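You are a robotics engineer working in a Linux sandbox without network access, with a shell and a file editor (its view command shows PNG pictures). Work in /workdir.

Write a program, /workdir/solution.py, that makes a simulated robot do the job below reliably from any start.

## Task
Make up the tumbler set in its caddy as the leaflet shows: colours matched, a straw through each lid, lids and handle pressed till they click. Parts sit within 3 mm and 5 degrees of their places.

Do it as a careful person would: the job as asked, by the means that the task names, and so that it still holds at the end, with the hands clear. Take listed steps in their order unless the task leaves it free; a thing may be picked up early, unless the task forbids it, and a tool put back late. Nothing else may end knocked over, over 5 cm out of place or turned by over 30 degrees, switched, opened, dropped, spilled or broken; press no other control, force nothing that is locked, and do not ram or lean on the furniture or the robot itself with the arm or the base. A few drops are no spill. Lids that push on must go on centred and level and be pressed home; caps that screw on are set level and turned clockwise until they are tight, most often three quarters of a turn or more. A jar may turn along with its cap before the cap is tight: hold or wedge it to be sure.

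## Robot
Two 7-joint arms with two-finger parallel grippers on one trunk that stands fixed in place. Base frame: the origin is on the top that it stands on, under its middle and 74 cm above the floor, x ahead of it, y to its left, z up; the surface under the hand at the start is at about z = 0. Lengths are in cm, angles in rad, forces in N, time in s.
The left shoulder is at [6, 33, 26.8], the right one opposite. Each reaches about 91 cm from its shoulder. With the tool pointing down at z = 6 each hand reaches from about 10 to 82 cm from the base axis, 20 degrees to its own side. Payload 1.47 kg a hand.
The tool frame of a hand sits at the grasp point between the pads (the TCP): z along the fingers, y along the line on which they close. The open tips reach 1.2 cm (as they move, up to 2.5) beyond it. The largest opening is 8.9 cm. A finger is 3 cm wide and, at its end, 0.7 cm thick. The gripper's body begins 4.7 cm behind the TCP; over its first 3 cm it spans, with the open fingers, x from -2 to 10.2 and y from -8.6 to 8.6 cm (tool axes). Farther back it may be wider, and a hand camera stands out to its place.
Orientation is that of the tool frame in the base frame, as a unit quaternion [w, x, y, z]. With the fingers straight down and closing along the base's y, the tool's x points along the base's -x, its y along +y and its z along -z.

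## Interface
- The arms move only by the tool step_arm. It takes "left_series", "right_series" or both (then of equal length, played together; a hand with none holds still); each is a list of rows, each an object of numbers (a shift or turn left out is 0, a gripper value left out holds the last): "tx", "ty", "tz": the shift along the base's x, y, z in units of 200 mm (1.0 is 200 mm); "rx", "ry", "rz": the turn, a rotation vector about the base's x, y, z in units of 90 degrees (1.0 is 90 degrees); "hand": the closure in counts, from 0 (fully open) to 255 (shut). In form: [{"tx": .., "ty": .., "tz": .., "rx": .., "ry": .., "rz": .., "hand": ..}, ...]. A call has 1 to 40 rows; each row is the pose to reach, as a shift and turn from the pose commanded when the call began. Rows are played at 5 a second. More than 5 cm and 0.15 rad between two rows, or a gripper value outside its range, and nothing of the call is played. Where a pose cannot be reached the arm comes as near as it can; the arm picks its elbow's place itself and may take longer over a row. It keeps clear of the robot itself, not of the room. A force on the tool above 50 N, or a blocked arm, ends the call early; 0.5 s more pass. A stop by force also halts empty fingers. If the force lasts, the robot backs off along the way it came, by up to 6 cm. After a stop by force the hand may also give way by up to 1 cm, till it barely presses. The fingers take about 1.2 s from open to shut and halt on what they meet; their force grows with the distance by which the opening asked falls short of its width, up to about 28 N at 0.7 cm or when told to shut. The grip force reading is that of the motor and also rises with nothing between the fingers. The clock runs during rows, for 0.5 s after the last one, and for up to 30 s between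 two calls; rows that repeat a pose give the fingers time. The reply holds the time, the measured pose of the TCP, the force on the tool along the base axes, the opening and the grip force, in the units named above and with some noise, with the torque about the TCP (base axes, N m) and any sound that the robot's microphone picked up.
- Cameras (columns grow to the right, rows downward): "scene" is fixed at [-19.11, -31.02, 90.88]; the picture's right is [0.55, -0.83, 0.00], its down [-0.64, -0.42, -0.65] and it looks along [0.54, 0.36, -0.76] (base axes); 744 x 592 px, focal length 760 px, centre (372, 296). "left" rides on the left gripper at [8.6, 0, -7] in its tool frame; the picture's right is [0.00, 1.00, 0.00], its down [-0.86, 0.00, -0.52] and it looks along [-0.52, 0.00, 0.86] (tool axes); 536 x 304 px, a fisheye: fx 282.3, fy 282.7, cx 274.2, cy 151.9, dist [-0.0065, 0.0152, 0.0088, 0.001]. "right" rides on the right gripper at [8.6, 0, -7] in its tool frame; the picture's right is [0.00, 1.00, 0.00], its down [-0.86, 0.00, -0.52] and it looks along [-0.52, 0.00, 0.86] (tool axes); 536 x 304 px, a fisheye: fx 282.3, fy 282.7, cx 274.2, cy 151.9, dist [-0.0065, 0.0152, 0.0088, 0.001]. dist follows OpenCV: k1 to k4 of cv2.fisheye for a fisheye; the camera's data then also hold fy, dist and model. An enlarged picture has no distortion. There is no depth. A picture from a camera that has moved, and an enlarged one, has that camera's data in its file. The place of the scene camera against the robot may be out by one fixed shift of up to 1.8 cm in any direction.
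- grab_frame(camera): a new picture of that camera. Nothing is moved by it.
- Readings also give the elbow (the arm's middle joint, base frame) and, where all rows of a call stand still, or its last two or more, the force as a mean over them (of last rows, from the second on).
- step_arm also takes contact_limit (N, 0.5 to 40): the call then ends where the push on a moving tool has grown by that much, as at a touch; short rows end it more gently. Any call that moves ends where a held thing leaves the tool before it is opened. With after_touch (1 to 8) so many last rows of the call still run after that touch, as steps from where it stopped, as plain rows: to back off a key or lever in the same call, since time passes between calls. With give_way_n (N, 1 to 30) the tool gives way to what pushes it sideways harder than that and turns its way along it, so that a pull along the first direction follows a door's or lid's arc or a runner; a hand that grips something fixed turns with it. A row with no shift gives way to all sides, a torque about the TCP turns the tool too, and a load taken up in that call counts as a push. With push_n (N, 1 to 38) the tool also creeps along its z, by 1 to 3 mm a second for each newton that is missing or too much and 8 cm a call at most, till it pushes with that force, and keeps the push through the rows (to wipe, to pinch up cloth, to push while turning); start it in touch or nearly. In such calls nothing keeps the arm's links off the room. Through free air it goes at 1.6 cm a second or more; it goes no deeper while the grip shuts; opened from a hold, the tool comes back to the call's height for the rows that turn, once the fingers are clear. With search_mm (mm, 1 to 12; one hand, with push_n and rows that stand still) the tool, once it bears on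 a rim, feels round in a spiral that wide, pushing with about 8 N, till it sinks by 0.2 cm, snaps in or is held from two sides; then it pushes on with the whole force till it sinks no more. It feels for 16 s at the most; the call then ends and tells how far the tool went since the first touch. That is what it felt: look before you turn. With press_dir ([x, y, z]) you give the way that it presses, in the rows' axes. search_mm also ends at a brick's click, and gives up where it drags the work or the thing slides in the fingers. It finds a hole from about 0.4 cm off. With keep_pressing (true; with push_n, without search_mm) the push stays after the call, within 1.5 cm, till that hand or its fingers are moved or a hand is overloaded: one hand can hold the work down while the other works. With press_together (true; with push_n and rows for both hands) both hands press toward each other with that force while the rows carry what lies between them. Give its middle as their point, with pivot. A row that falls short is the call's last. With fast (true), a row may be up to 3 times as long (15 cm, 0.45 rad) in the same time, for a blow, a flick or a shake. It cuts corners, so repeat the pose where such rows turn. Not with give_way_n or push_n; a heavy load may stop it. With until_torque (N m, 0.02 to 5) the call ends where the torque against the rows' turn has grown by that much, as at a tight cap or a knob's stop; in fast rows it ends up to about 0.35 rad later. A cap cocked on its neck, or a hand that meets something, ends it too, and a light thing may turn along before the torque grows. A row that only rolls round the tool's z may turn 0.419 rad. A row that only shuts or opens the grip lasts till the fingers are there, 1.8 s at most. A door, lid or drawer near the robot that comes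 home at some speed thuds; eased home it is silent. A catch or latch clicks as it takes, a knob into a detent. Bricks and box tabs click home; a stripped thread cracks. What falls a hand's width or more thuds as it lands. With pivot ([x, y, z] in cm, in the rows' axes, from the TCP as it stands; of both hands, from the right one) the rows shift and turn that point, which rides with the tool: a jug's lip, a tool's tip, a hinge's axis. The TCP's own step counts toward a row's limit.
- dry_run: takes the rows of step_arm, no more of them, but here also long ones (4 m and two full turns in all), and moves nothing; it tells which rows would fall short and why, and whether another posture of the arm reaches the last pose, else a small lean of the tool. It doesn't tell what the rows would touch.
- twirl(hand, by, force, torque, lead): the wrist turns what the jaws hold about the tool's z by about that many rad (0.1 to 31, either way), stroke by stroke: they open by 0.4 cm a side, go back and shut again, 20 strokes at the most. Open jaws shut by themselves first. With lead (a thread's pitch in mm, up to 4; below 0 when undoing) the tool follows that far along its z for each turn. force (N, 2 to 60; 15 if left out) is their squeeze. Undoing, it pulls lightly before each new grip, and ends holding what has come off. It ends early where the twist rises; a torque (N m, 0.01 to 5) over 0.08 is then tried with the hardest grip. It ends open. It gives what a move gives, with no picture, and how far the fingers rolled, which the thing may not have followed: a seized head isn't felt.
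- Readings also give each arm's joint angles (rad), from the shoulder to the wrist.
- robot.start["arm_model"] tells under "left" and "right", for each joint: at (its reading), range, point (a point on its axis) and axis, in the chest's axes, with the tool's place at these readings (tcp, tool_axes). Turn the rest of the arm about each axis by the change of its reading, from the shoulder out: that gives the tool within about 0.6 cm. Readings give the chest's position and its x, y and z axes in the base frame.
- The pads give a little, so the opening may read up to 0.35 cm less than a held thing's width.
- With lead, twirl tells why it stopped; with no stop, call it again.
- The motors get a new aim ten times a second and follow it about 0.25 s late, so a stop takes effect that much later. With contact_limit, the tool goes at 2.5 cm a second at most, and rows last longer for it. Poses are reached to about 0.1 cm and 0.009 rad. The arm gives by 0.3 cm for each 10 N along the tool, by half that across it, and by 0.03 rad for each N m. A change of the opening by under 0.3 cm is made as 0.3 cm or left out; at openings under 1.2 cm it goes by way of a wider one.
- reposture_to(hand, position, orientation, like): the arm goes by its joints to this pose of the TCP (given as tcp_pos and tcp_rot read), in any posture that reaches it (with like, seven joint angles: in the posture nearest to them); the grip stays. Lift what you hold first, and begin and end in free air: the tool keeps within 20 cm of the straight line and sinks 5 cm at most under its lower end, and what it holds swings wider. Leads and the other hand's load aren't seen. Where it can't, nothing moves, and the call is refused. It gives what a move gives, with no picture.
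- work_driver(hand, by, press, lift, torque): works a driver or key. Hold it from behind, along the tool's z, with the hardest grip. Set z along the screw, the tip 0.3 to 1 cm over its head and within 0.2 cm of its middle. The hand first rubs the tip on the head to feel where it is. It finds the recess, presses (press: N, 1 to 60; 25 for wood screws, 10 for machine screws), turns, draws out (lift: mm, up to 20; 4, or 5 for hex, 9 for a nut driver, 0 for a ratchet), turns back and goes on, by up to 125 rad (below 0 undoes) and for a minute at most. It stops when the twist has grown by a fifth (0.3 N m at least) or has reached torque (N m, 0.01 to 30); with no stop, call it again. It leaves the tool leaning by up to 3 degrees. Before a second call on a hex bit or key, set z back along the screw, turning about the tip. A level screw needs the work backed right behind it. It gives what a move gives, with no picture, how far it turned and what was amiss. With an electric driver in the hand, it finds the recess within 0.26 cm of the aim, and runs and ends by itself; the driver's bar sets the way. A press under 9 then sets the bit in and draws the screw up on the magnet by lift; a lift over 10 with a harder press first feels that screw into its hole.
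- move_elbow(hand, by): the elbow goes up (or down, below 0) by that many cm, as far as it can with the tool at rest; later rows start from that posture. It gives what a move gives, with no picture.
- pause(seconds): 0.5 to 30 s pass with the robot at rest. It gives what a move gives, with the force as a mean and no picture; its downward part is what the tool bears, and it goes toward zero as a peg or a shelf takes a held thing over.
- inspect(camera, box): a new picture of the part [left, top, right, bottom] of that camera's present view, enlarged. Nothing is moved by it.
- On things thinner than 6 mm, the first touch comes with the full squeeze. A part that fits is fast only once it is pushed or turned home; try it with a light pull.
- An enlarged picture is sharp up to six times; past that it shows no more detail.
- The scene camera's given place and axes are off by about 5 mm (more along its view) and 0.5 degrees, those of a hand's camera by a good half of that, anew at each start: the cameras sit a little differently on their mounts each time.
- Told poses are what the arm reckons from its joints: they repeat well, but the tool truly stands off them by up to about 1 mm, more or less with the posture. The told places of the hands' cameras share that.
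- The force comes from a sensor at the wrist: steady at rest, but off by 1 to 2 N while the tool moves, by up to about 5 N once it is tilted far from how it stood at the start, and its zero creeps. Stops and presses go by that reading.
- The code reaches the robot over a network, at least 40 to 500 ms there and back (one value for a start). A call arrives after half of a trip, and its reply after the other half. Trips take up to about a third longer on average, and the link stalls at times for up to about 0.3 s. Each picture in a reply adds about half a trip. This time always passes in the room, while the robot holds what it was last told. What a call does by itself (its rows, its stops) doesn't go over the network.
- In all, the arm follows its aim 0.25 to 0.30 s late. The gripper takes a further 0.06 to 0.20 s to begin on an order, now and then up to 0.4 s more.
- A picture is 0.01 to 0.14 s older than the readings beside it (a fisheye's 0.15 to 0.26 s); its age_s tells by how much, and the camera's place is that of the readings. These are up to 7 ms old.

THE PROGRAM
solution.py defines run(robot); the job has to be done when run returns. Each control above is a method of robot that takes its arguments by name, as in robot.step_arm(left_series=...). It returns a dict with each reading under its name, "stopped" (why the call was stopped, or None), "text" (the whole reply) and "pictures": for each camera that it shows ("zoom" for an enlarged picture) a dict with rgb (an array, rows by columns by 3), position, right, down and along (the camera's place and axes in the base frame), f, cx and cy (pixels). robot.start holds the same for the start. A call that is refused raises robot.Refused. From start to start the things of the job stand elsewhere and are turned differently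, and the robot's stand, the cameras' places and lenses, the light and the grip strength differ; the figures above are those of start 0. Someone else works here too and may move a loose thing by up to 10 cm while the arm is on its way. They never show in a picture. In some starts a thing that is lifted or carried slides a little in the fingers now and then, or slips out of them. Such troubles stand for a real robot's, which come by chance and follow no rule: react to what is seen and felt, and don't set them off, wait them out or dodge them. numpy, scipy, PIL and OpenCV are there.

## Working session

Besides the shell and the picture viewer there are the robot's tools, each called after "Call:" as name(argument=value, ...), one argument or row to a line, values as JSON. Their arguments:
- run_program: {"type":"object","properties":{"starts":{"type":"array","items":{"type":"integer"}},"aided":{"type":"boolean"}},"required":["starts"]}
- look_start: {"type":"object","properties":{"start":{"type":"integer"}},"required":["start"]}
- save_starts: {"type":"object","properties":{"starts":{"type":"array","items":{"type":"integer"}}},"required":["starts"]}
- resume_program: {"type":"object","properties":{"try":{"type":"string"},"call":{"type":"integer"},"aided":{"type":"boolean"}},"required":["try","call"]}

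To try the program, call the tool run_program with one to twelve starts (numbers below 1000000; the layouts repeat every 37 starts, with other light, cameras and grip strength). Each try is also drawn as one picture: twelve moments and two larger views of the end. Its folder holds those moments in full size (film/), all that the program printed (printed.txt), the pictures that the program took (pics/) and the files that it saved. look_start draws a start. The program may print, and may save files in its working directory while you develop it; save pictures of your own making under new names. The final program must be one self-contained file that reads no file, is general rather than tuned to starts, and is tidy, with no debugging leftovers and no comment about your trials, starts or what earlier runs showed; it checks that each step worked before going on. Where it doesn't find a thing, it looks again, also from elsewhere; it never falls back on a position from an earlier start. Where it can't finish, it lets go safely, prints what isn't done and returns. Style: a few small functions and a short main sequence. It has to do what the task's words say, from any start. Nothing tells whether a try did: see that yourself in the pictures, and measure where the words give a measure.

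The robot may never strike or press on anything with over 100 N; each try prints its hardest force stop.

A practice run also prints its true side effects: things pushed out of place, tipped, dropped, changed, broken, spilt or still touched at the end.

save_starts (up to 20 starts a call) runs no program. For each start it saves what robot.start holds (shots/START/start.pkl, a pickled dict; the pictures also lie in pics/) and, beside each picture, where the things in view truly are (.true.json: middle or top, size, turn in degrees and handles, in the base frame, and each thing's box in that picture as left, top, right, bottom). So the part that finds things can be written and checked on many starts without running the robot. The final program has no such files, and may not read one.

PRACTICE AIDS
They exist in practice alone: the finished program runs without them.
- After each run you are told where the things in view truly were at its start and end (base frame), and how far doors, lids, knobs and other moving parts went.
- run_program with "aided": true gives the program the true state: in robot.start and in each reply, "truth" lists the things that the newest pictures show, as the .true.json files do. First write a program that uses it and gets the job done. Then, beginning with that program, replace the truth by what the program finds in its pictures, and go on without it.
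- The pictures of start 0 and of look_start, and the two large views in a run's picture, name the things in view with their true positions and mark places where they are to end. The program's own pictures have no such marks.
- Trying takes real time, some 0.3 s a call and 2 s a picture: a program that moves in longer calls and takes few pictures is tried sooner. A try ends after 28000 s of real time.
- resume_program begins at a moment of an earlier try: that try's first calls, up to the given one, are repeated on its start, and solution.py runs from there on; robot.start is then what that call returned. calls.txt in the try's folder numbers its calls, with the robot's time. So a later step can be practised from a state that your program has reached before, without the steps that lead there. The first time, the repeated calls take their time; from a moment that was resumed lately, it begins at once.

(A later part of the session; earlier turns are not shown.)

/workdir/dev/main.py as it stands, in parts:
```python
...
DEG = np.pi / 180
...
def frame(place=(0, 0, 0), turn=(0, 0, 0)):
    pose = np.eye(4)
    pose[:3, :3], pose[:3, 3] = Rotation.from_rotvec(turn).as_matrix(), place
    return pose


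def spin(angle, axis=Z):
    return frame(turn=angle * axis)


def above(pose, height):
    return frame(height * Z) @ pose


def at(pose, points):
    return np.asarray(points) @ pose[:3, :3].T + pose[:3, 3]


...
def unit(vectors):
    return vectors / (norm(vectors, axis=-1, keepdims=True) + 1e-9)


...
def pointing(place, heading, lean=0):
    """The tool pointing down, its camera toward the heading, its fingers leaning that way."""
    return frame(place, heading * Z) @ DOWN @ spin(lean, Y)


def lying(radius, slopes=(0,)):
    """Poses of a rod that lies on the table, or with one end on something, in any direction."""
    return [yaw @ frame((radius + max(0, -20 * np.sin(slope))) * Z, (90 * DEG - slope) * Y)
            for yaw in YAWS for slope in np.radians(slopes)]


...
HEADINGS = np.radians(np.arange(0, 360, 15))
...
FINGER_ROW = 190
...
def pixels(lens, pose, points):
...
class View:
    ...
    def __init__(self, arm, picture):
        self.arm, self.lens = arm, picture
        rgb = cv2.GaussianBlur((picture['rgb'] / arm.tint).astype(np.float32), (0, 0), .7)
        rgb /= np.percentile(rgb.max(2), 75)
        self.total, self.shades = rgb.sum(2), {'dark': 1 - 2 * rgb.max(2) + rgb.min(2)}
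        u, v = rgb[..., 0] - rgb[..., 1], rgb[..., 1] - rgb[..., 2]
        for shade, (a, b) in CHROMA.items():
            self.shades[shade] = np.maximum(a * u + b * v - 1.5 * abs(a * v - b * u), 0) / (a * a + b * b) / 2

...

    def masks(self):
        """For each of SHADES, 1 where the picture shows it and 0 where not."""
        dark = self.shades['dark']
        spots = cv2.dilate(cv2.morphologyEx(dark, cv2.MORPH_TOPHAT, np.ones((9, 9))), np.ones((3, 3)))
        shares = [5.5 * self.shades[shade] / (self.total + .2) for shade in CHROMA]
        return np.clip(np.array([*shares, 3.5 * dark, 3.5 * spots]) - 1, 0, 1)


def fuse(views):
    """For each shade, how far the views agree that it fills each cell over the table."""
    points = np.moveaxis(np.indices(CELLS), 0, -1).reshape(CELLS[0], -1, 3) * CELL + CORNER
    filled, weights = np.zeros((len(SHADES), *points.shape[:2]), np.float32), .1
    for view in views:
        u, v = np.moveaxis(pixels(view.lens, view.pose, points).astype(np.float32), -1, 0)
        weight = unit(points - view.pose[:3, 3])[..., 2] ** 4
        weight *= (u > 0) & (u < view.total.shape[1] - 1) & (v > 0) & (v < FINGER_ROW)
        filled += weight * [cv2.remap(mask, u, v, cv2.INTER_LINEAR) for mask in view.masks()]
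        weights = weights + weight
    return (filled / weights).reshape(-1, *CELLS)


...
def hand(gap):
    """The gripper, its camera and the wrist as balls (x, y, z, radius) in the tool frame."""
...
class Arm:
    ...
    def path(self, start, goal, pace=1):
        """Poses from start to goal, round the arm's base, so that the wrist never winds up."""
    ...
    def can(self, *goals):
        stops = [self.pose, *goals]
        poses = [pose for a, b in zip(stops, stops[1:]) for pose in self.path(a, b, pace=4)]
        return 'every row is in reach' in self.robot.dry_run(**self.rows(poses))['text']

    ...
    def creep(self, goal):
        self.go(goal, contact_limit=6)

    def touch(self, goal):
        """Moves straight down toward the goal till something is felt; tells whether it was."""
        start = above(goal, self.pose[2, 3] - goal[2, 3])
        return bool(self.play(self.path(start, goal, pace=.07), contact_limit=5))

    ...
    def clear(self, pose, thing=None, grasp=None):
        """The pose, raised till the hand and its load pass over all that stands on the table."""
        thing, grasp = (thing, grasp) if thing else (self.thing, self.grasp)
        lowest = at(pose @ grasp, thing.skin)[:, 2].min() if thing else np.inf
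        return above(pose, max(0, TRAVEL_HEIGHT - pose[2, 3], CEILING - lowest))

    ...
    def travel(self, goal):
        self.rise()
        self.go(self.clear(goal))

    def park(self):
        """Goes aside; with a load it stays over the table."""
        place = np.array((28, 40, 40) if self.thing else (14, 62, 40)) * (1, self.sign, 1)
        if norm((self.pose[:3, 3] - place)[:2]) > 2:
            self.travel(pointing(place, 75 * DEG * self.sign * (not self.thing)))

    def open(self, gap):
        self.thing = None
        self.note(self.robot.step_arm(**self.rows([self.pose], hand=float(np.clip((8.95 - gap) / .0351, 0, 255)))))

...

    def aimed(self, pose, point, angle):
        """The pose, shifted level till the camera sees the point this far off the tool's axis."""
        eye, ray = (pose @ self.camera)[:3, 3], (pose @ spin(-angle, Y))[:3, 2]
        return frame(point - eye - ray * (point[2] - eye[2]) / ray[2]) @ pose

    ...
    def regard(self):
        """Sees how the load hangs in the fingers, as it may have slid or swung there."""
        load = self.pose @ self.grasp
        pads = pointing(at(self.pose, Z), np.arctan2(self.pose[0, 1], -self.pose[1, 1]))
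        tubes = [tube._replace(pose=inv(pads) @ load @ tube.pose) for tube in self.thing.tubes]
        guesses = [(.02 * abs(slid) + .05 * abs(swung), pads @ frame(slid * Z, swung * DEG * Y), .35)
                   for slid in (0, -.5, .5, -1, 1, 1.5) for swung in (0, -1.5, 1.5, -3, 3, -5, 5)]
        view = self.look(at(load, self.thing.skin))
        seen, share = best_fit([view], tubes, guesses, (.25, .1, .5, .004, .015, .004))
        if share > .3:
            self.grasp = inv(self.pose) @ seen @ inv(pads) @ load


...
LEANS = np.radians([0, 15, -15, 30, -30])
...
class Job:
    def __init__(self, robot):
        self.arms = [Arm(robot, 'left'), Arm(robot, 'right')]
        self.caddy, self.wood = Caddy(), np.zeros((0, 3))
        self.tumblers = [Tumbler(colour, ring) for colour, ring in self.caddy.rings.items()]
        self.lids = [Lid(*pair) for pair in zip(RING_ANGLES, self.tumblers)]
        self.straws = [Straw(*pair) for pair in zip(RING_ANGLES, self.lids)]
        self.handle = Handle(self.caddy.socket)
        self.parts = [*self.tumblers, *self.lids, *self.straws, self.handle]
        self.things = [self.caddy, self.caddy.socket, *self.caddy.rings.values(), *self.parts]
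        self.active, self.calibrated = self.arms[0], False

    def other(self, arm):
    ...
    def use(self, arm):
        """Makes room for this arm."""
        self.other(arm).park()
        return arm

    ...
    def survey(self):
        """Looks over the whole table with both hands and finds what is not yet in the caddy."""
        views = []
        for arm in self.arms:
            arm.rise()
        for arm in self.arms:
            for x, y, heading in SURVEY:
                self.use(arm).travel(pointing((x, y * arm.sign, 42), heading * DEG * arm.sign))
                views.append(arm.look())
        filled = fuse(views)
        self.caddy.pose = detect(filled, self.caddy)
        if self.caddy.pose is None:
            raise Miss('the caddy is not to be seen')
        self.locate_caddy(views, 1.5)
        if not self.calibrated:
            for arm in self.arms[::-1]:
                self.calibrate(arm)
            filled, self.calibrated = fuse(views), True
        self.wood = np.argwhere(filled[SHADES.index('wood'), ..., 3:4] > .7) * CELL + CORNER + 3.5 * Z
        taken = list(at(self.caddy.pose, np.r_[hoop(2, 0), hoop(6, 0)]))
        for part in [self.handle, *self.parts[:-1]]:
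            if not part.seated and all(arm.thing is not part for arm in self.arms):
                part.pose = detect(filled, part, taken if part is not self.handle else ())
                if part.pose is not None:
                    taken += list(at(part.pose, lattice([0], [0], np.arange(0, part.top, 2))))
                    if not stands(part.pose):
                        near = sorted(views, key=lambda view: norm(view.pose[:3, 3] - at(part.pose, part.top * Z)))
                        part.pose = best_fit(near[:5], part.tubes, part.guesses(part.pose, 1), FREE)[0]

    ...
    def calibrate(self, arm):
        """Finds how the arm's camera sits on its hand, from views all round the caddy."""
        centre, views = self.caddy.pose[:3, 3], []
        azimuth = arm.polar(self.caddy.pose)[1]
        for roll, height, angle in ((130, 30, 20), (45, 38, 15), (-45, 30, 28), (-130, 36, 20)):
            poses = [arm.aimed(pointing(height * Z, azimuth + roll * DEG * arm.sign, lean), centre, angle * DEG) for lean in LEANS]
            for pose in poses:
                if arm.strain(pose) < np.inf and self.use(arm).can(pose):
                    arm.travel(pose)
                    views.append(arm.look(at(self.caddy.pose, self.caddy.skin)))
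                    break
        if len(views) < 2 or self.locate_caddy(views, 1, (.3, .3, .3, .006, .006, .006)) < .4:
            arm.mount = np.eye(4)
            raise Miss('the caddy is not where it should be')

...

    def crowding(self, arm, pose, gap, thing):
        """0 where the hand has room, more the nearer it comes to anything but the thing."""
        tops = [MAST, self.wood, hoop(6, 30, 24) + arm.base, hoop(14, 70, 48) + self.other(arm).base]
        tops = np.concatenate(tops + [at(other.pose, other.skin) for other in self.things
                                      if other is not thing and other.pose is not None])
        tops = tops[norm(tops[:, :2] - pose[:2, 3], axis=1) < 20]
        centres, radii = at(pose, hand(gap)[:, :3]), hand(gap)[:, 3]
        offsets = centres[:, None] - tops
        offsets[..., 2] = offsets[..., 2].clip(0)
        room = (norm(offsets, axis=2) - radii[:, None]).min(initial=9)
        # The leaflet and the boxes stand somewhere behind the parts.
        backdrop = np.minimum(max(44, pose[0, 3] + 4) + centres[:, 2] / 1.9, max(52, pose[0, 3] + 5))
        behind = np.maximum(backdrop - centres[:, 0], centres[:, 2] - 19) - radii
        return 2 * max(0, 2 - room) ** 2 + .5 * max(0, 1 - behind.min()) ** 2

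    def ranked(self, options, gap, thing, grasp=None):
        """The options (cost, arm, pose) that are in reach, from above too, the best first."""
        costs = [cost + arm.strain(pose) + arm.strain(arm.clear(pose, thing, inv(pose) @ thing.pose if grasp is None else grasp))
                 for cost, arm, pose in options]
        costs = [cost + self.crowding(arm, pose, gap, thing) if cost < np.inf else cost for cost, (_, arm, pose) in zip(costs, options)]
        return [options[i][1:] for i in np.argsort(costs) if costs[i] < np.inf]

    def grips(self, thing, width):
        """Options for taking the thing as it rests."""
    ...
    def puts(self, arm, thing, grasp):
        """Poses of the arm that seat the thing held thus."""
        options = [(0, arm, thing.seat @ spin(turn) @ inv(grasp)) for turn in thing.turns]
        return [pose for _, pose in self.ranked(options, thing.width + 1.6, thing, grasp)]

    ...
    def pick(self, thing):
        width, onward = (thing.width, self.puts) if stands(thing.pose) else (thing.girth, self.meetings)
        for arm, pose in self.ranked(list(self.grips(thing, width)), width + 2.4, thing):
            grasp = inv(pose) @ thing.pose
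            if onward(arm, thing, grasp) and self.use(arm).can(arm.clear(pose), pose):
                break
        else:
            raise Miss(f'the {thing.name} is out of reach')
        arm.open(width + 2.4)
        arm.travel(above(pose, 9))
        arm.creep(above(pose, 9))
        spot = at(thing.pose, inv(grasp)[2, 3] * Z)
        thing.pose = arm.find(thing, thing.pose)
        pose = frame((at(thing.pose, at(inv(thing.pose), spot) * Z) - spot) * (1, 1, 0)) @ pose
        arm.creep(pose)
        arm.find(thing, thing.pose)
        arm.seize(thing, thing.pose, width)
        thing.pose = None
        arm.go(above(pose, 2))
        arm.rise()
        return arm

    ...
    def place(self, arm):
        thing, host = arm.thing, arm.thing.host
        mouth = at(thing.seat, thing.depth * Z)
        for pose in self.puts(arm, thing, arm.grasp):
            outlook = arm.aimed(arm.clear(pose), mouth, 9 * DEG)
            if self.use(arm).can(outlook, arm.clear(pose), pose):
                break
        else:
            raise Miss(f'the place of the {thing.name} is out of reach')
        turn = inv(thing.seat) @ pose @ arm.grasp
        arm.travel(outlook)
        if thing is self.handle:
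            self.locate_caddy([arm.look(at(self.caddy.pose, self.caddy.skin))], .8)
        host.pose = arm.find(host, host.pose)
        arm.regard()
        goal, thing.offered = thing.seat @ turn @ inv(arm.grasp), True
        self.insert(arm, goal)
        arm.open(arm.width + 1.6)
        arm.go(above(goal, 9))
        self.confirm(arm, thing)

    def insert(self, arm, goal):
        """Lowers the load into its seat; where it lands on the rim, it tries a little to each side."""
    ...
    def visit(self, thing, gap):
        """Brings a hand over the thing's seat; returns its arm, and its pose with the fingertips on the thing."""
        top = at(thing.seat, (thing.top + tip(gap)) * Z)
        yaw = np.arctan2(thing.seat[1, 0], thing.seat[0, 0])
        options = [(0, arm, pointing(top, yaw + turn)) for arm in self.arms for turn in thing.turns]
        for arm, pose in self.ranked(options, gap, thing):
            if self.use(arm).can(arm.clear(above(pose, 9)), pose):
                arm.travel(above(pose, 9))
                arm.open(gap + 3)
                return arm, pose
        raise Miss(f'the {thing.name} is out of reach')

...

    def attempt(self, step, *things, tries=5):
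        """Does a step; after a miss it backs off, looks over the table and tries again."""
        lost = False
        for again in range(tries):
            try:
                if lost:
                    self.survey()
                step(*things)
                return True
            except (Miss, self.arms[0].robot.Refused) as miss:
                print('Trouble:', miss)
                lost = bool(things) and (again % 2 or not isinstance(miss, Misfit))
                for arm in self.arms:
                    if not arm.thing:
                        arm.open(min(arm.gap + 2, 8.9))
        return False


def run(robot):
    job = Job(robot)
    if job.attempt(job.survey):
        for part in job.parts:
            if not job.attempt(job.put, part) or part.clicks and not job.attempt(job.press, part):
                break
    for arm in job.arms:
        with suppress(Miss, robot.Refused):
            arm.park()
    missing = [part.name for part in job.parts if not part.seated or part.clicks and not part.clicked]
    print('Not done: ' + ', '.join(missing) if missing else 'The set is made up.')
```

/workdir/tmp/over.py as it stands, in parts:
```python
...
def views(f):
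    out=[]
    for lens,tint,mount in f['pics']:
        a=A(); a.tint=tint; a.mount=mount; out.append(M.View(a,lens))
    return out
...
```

View /workdir/tmp/a.png

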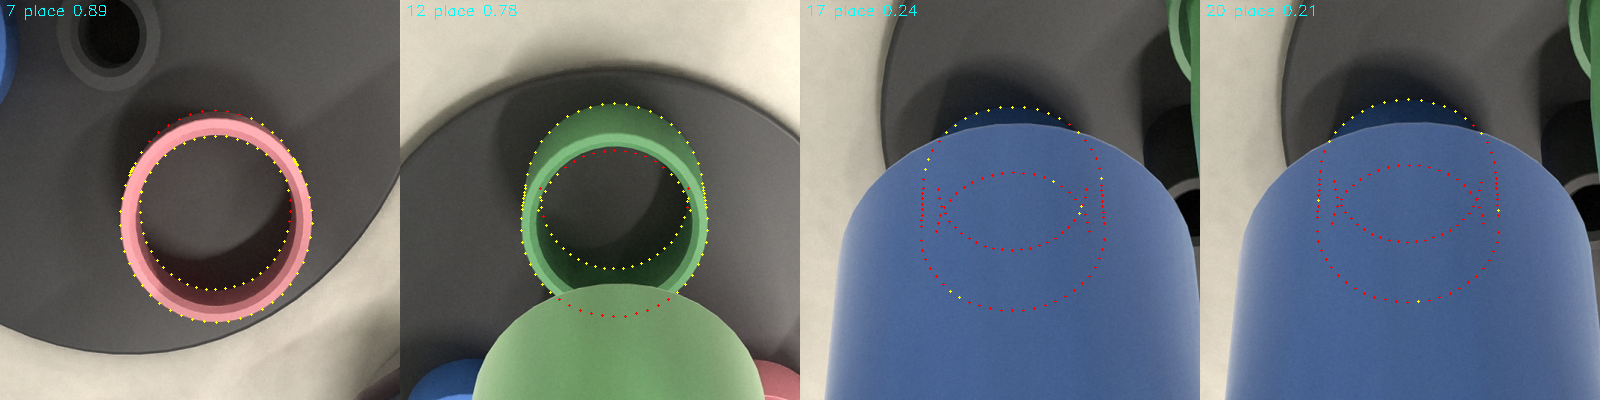

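```bash
cd /workdir && cp dev/main.py dev/main_018.py && python - <<'EOF'
import re
s=open('dev/main.py').read()
def rep(a,b,n=1):
    global s
    assert s.count(a)==n,(a,s.count(a))
    s=s.replace(a,b)
rep('''def lying(radius''','''def upright(pose):
    """The tool's pose without its lean."""
    return pointing(pose[:3, 3], np.arctan2(pose[0, 1], -pose[1, 1]))


def lying(radius''')
rep('''    def aimed(self, pose, point, angle):
        """The pose, shifted level till the camera sees the point this far off the tool's axis."""
        eye, ray = (pose @ self.camera)[:3, 3], (pose @ spin(-angle, Y))[:3, 2]
''','''    def aimed(self, pose, point, ray):
        """The pose, shifted level till the camera sees the point along this ray (tool axes)."""
        eye, ray = (pose @ self.camera)[:3, 3], pose[:3, :3] @ ray
''')
rep('''        for roll, height, angle in ((130, 30, 20), (45, 38, 15), (-45, 30, 28), (-130, 36, 20)):
            poses = [arm.aimed(pointing(height * Z, azimuth + roll * DEG * arm.sign, lean), centre, angle * DEG) for lean in LEANS]
''','''        for roll, height, slant in ((130, 30, .36), (45, 38, .27), (-45, 30, .53), (-130, 36, .36)):
            heading = azimuth + roll * DEG * arm.sign
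            poses = [arm.aimed(pointing(height * Z, heading, lean), centre, Z - slant * X) for lean in LEANS]
''')
rep('''        for pose in self.puts(arm, thing, arm.grasp):
            outlook = arm.aimed(arm.clear(pose), mouth, 9 * DEG)
''','''        aside = .75 * min(arm.grasp[0, 2], 0)       # a load that leans toward the camera blocks the straight view
        for pose, side in product(self.puts(arm, thing, arm.grasp), (aside, -aside)):
            outlook = arm.aimed(arm.clear(upright(pose)), mouth, (-.16, side, 1))
''')
rep('''        pads = pointing(at(self.pose, Z), np.arctan2(self.pose[0, 1], -self.pose[1, 1]))
''','''        pads = upright(self.pose @ frame(Z))
''')
rep('''        self.arm, self.lens = arm, picture
''','''        self.arm, self.lens = arm, picture
        self.open = np.zeros(picture['rgb'].shape[:2], np.float32)      # 1 where neither hand nor load is in the way
        self.open[:FINGER_ROW] = 1
        if arm.thing:
            load = pixels(picture, self.pose, at(arm.pose @ arm.grasp, arm.thing.skin))
            cv2.fillConvexPoly(self.open, cv2.convexHull(load.astype(np.int32)), 0)
''')
rep('''        weight = unit(points - view.pose[:3, 3])[..., 2] ** 4
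        weight *= (u > 0) & (u < view.total.shape[1] - 1) & (v > 0) & (v < FINGER_ROW)
''','''        weight = unit(points - view.pose[:3, 3])[..., 2] ** 4 * cv2.remap(view.open, u, v, cv2.INTER_NEAREST)
''')
rep('''        self.active, self.calibrated = self.arms[0], False
''','''        self.calibrated = False
''')
open('dev/main.py','w').write(s)
s=open('tmp/over.py').read()
s=s.replace("a.tint=tint;","a.thing=None; a.tint=tint;")
open('tmp/over.py','w').write(s)
EOF
cat runs/018_start32/log.txt | cut -c1-200 | grep -v dry | awk '/fit#/{print $4,$5}' | sort | uniq -c | awk '{a[$2]=a[$2]" "$3} END{for(k in a)print k,a[k]}'; grep -E "foot|click|held" runs/018_start16/log.txt; grep -A1 -E "pick.*straw|pick.*handle" runs/018_start16/log.txt | head -0; grep -E "fit#.*(pick|hand_over)" runs/018_start16/log.txt runs/018_start32/log.txt | cut -c1-150
```

```text
survey  q0.48
place  q0.70 q0.71 q0.74 q0.83 q0.90 q0.96 q0.97 q0.98
locate_caddy  q0.22 q0.42 q0.91 q0.92
regard  q0.48 q0.56 q0.73 q0.74 q0.81 q0.83 q0.85 q0.88 q0.95
pick  q0.65 q0.67 q0.68 q0.69 q0.70 q0.71 q0.73 q0.74 q0.78 q0.79 q0.81 q0.82 q0.84 q0.94 q0.95 q0.98 q0.99
confirm  q0.50 q0.51 q0.53 q0.73 q0.78 q0.79 q0.84 q0.88 q0.89 q0.90 q0.91
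hand_over  q0.76
  77   151     held pink tumbler truth-est [-0.12 -0.03  0.  ] tilt 1 est 1.0
  79   161      foot [0.07 0.   4.95]
  80   166      foot [0.04 0.02 0.02]
  98   196     held green tumbler truth-est [ 0.   -0.02 -0.06] tilt 1 est 1.0
 100   206      foot [0.01 0.07 4.91]
 101   210      foot [-0.04 -0.09  0.07]
 119   237     held blue tumbler truth-est [-0.08 -0.06 -0.01] tilt 0 est 0.7
 121   247      foot [-0.05 -0.    4.95]
 122   252      foot [0.07 0.04 0.01]
 140   284     held pink lid truth-est [-0.11 -0.04 -0.04] tilt 0 est 2.0
 142   292      foot [-0.02 -0.04  3.51]
 143   296      foot [ 0.   -0.07  0.2 ]
 160   321     click at [33.24 13.75 16.1 ] F [ 1.3  1.3 20. ]
 176   352     held green lid truth-est [-0.04 -0.12 -0.08] tilt 0 est 1.0
 178   360      foot [0.1  0.   3.48]
 179   364      foot [-0.04 -0.03  0.16]
 195   387     click at [25.   19.34 16.11] F [-4.9  2.9 20.2]
 211   418     held blue lid truth-est [-0.08 -0.09 -0.05] tilt 0 est 0.8
 213   426      foot [-0.02  0.01  3.5 ]
 214   430     click at [24.25  9.37 14.46] F [ 0.4  0.3 -1.1]
 214   430      foot [-0.05  0.05  0.08]
 232   455     held pink straw truth-est [ 0.   -0.01  0.  ] tilt 1 est 0.9
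 234   460      foot [-0.01  0.06 15.59]
 237   474      foot [ 0.1   0.05 -0.01]
 256   507     held green straw truth-est [-0.16  0.22 -0.11] tilt 1 est 0.0
 258   512      foot [ 0.06 -0.01 15.57]
 261   526      foot [ 0.21 -0.    0.05]
 279   551     held blue straw truth-est [-0.18  0.18 -0.1 ] tilt 0 est 0.0
 281   556      foot [ 0.07 -0.08 15.48]
 284   570      foot [-0.01 -0.08  0.07]
 316   633     held handle truth-est [-0.06 -0.13  0.15] tilt 0 est 0.8
 318   643      foot [ 0.01 -0.11  5.88]
 320   649      foot [ 0.03 -0.03 -0.04]
 337   674     click at [27.42 14.01 26.07] F [-1.6  1.3 25. ]
runs/018_start16/log.txt:  68   135   fit#5 pick q0.81 d[ 0.18 -0.01  0.  ] t[0. 0. 0.] -> [16.18 46.99  0.  ]
runs/018_start16/log.txt:  70   140   fit#6 pick q0.79 d[-0.07  0.05  0.  ] t[0. 0. 0.] -> [16.11 47.04  0.  ]
runs/018_start16/log.txt:  89   181   fit#10 pick q0.79 d[-0.09 -0.29  0.  ] t[0. 0. 0.] -> [29.41 54.71  0.  ]
runs/018_start16/log.txt:  91   186   fit#11 pick q0.89 d[-0.02  0.07  0.  ] t[0. 0. 0.] -> [29.39 54.78  0.  ]
runs/018_start16/log.txt: 110   224   fit#15 pick q0.88 d[0.26 0.   0.  ] t[0. 0. 0.] -> [23.26 29.5   0.  ]
runs/018_start16/log.txt: 112   229   fit#16 pick q0.91 d[0.02 0.04 0.  ] t[0. 0. 0.] -> [23.28 29.55  0.  ]
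runs/018_start16/log.txt: 131   270   fit#20 pick q0.99 d[-0.18 -0.37  0.  ] t[0. 0. 0.] -> [ 7.32 21.13  0.  ]
runs/018_start16/log.txt: 133   275   fit#21 pick q0.68 d[0.05 0.06 0.  ] t[0. 0. 0.] -> [ 7.36 21.19  0.  ]
runs/018_start16/log.txt: 167   338   fit#26 pick q0.94 d[ 0.21 -0.02  0.  ] t[0. 0. 0.] -> [14.71 -3.02  0.  ]
runs/018_start16/log.txt: 169   342   fit#27 pick q0.95 d[0.   0.03 0.  ] t[0. 0. 0.] -> [14.71 -2.99  0.  ]
runs/018_start16/log.txt: 202   403   fit#32 pick q0.96 d[-0.06  0.26  0.  ] t[0. 0. 0.] -> [31.94 39.26  0.  ]
runs/018_start16/log.txt: 204   408   fit#33 pick q0.96 d[-0.05  0.04  0.  ] t[0. 0. 0.] -> [31.9 39.3  0. ]
runs/018_start16/log.txt: 223   442   fit#37 pick q0.74 d[0.13 0.07 0.  ] t[0. 0. 0.] -> [28.63 -5.93  0.6 ]
runs/018_start16/log.txt: 225   447   fit#38 pick q0.70 d[0.02 0.03 0.  ] t[0. 0. 0.] -> [28.65 -5.9   0.6 ]
runs/018_start16/log.txt: 247   493   fit#42 pick q0.72 d[ 0.04 -0.15  0.  ] t[0. 0. 0.] -> [ 28.04 -16.15   0.6 ]
runs/018_start16/log.txt: 249   498   fit#43 pick q0.75 d[-0.05 -0.08  0.  ] t[0. 0. 0.] -> [ 27.99 -16.23   0.6 ]
runs/018_start16/log.txt: 270   538   fit#47 pick q0.67 d[ 0.   -0.17  0.  ] t[0. 0. 0.] -> [ 28.5  -11.17   0.6 ]
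runs/018_start16/log.txt: 272   543   fit#48 pick q0.69 d[-0.09 -0.08  0.  ] t[0. 0. 0.] -> [ 28.41 -11.25   0.6 ]
runs/018_start16/log.txt: 293   588   fit#52 pick q0.66 d[ 0.05 -0.01  0.04] t[ 0.1 -0.2 -2.2] -> [ 52.27 -17.16   0.81]
runs/018_start16/log.txt: 295   593   fit#53 pick q0.87 d[0.11 0.02 0.  ] t[ 0.3  0.2 -0. ] -> [ 52.29 -17.18   0.7 ]
runs/018_start16/log.txt: 305   613   fit#54 hand_over q0.79 d[ 0.06  0.06 -0.14] t[-0.1 -0.3  0.3] -> [32.98 -9.47 28.06]
runs/018_start32/log.txt:  62   144   fit#5 pick q0.79 d[-0.19 -0.15  0.  ] t[0. 0. 0.] -> [48.31 49.85  0.  ]
runs/018_start32/log.txt:  64   149   fit#6 pick q0.84 d[ 0.05 -0.04  0.  ] t[0. 0. 0.] -> [48.37 49.81  0.  ]
runs/018_start32/log.txt:  83   190   fit#10 pick q0.82 d[ 0.05 -0.62  0.  ] t[0. 0. 0.] -> [39.05 46.88  0.  ]
runs/018_start32/log.txt:  85   196   fit#11 pick q0.82 d[ 0.01 -0.05  0.  ] t[0. 0. 0.] -> [39.06 46.84  0.  ]
runs/018_start32/log.txt: 104   233   fit#15 pick q0.81 d[ 0.19 -0.17  0.  ] t[0. 0. 0.] -> [32.19 38.83  0.  ]
runs/018_start32/log.txt: 106   238   fit#16 pick q0.84 d[ 0.01 -0.05  0.  ] t[0. 0. 0.] -> [32.2  38.78  0.  ]
runs/018_start32/log.txt: 125   281   fit#20 pick q0.98 d[ 0.05 -0.37  0.  ] t[0. 0. 0.] -> [17.05 27.63  0.  ]
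runs/018_start32/log.txt: 127   286   fit#21 pick q0.69 d[-0.02 -0.02  0.  ] t[0. 0. 0.] -> [17.02 27.61  0.  ]
runs/018_start32/log.txt: 160   350   fit#26 pick q0.94 d[ 0.26 -0.42  0.  ] t[0. 0. 0.] -> [11.76 -4.42  0.  ]
runs/018_start32/log.txt: 162   355   fit#27 pick q0.95 d[-0.04 -0.04  0.  ] t[0. 0. 0.] -> [11.72 -4.47  0.  ]
runs/018_start32/log.txt: 194   419   fit#32 pick q0.99 d[-0.05 -0.4   0.  ] t[0. 0. 0.] -> [13.95 40.6   0.  ]
runs/018_start32/log.txt: 196   424   fit#33 pick q0.78 d[-0.01 -0.03  0.  ] t[0. 0. 0.] -> [13.93 40.57  0.  ]
runs/018_start32/log.txt: 229   482   fit#38 pick q0.67 d[-0.19 -0.13  0.  ] t[0. 0. 0.] -> [37.81  4.37  0.6 ]
runs/018_start32/log.txt: 231   488   fit#39 pick q0.65 d[-0.06 -0.04  0.  ] t[0. 0. 0.] -> [37.75  4.33  0.6 ]
runs/018_start32/log.txt: 252   529   fit#43 pick q0.74 d[-0.19 -0.07  0.  ] t[0. 0. 0.] -> [36.81 -5.57  0.6 ]
runs/018_start32/log.txt: 254   534   fit#44 pick q0.70 d[-0.04 -0.06  0.  ] t[0. 0. 0.] -> [36.77 -5.64  0.6 ]
runs/018_start32/log.txt: 277   584   fit#48 pick q0.73 d[-0.42 -0.11  0.  ] t[0. 0. 0.] -> [37.08 -0.61  0.6 ]
runs/018_start32/log.txt: 279   590   fit#49 pick q0.70 d[-0.04 -0.01  0.  ] t[0. 0. 0.] -> [37.04 -0.62  0.6 ]
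runs/018_start32/log.txt: 300   638   fit#53 pick q0.71 d[0.04 0.03 0.15] t[ 0.1 -0.   3.7] -> [54.32 -9.88  0.78]
runs/018_start32/log.txt: 302   643   fit#54 pick q0.68 d[0.15 0.   0.02] t[-0.1  0.2  0. ] -> [54.3  -9.88  0.63]
runs/018_start32/log.txt: 312   664   fit#55 hand_over q0.76 d[ 0.01 -0.09 -0.24] t[-0.  -0.6  4.2] -> [33.18 -7.41 27.  ]
```

```bash
cd /workdir && python - <<'EOF'
s=open('dev/main.py').read()
def rep(a,b,n=1):
    global s
    assert s.count(a)==n,(a,s.count(a))
    s=s.replace(a,b)
rep('''        self.open = np.zeros(picture['rgb'].shape[:2], np.float32)      # 1 where neither hand nor load is in the way
        self.open[:FINGER_ROW] = 1
        if arm.thing:
            load = pixels(picture, self.pose, at(arm.pose @ arm.grasp, arm.thing.skin))
            cv2.fillConvexPoly(self.open, cv2.convexHull(load.astype(np.int32)), 0)
''','''        self.load = at(arm.pose @ arm.grasp, arm.thing.skin) if arm.thing else None
''')
rep('''    def masks(self):
''','''    def window(self):
        """1 where neither the fingers nor their load are in the way."""
        window = np.zeros_like(self.total)
        window[:FINGER_ROW] = 1
        if self.load is not None:
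            cv2.fillConvexPoly(window, cv2.convexHull(pixels(self.lens, self.pose, self.load).astype(np.int32)), 0)
        return window

    def masks(self):
''')
rep('cv2.remap(view.open,','cv2.remap(view.window(),')
rep('''    def crowding(self, arm, pose, gap, thing):
        """0 where the hand has room, more the nearer it comes to anything but the thing."""''','''    def crowding(self, arm, pose, balls, thing):
        """0 where the balls of a hand have room, more the nearer they come to anything but the thing."""''')
rep('''        tops = tops[norm(tops[:, :2] - pose[:2, 3], axis=1) < 20]
        centres, radii = at(pose, hand(gap)[:, :3]), hand(gap)[:, 3]
''','''        centres, radii = at(pose, balls[:, :3]), balls[:, 3]
        tops = tops[((tops > centres.min(0) - 8) & (tops < centres.max(0) + 8))[:, :2].all(1)]
''')
rep('def ranked(self, options, gap, thing, grasp=None)','def ranked(self, options, balls, thing, grasp=None)')
rep('self.crowding(arm, pose, gap, thing) if','self.crowding(arm, pose, balls, thing) if')
rep('self.ranked(options, thing.width + 1.6, thing, grasp)','self.ranked(options, hand(thing.width + 1.6), thing, grasp)')
rep('self.ranked(list(self.grips(thing, width)), width + 2.4, thing)','self.ranked(list(self.grips(thing, width)), hand(width + 2.4), thing)')
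rep('self.ranked(options, gap, thing):','self.ranked(options, hand(gap), thing):')
rep('''    def attempt(self''','''    def set_down(self, arm):
        """Stands or lays the load on an empty part of the table."""
        thing, skin = arm.thing, at(arm.grasp, arm.thing.skin)
        lean = 0 if arm.grasp[2, 2] > -.8 else np.arcsin(arm.grasp[0, 2]) if thing.width > 2 else 80 * DEG
        poses = [pointing((x, y * arm.sign, 0), heading, lean)
                 for x, y, heading in product(range(15, 50, 5), range(-20, 45, 5), HEADINGS[::3])]
        options = [(0, arm, above(pose, -at(pose, skin)[:, 2].min())) for pose in poses]
        balls = np.r_[hand(arm.width + 2), np.c_[skin[::5], np.ones(len(skin[::5]))]]
        for _, pose in self.ranked(options, balls, thing, arm.grasp):
            if self.use(arm).can(arm.clear(pose), pose):
                arm.travel(pose)
                arm.creep(above(pose, 2))
                arm.touch(above(pose, -1))
                return arm.open(arm.width + 2)

    def attempt(self''')
rep('''                for arm in self.arms:
                    if not arm.thing:
                        arm.open(min(arm.gap + 2, 8.9))
        return False
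''','''        return False
''')
rep('''                if lost:
                    self.survey()
''','''                for arm in self.arms:
                    if again and not arm.thing:
                        arm.open(min(arm.gap + 2, 8.9))
                if lost:
                    self.survey()
''')
rep('''        with suppress(Miss, robot.Refused):
            arm.park()
''','''        with suppress(Miss, robot.Refused):
            if arm.thing:
                job.set_down(arm)
            arm.park()
''')
open('dev/main.py','w').write(s)
EOF
python -c "import sys; sys.path.insert(0,'dev'); import main"
```

```text
(no output)
```

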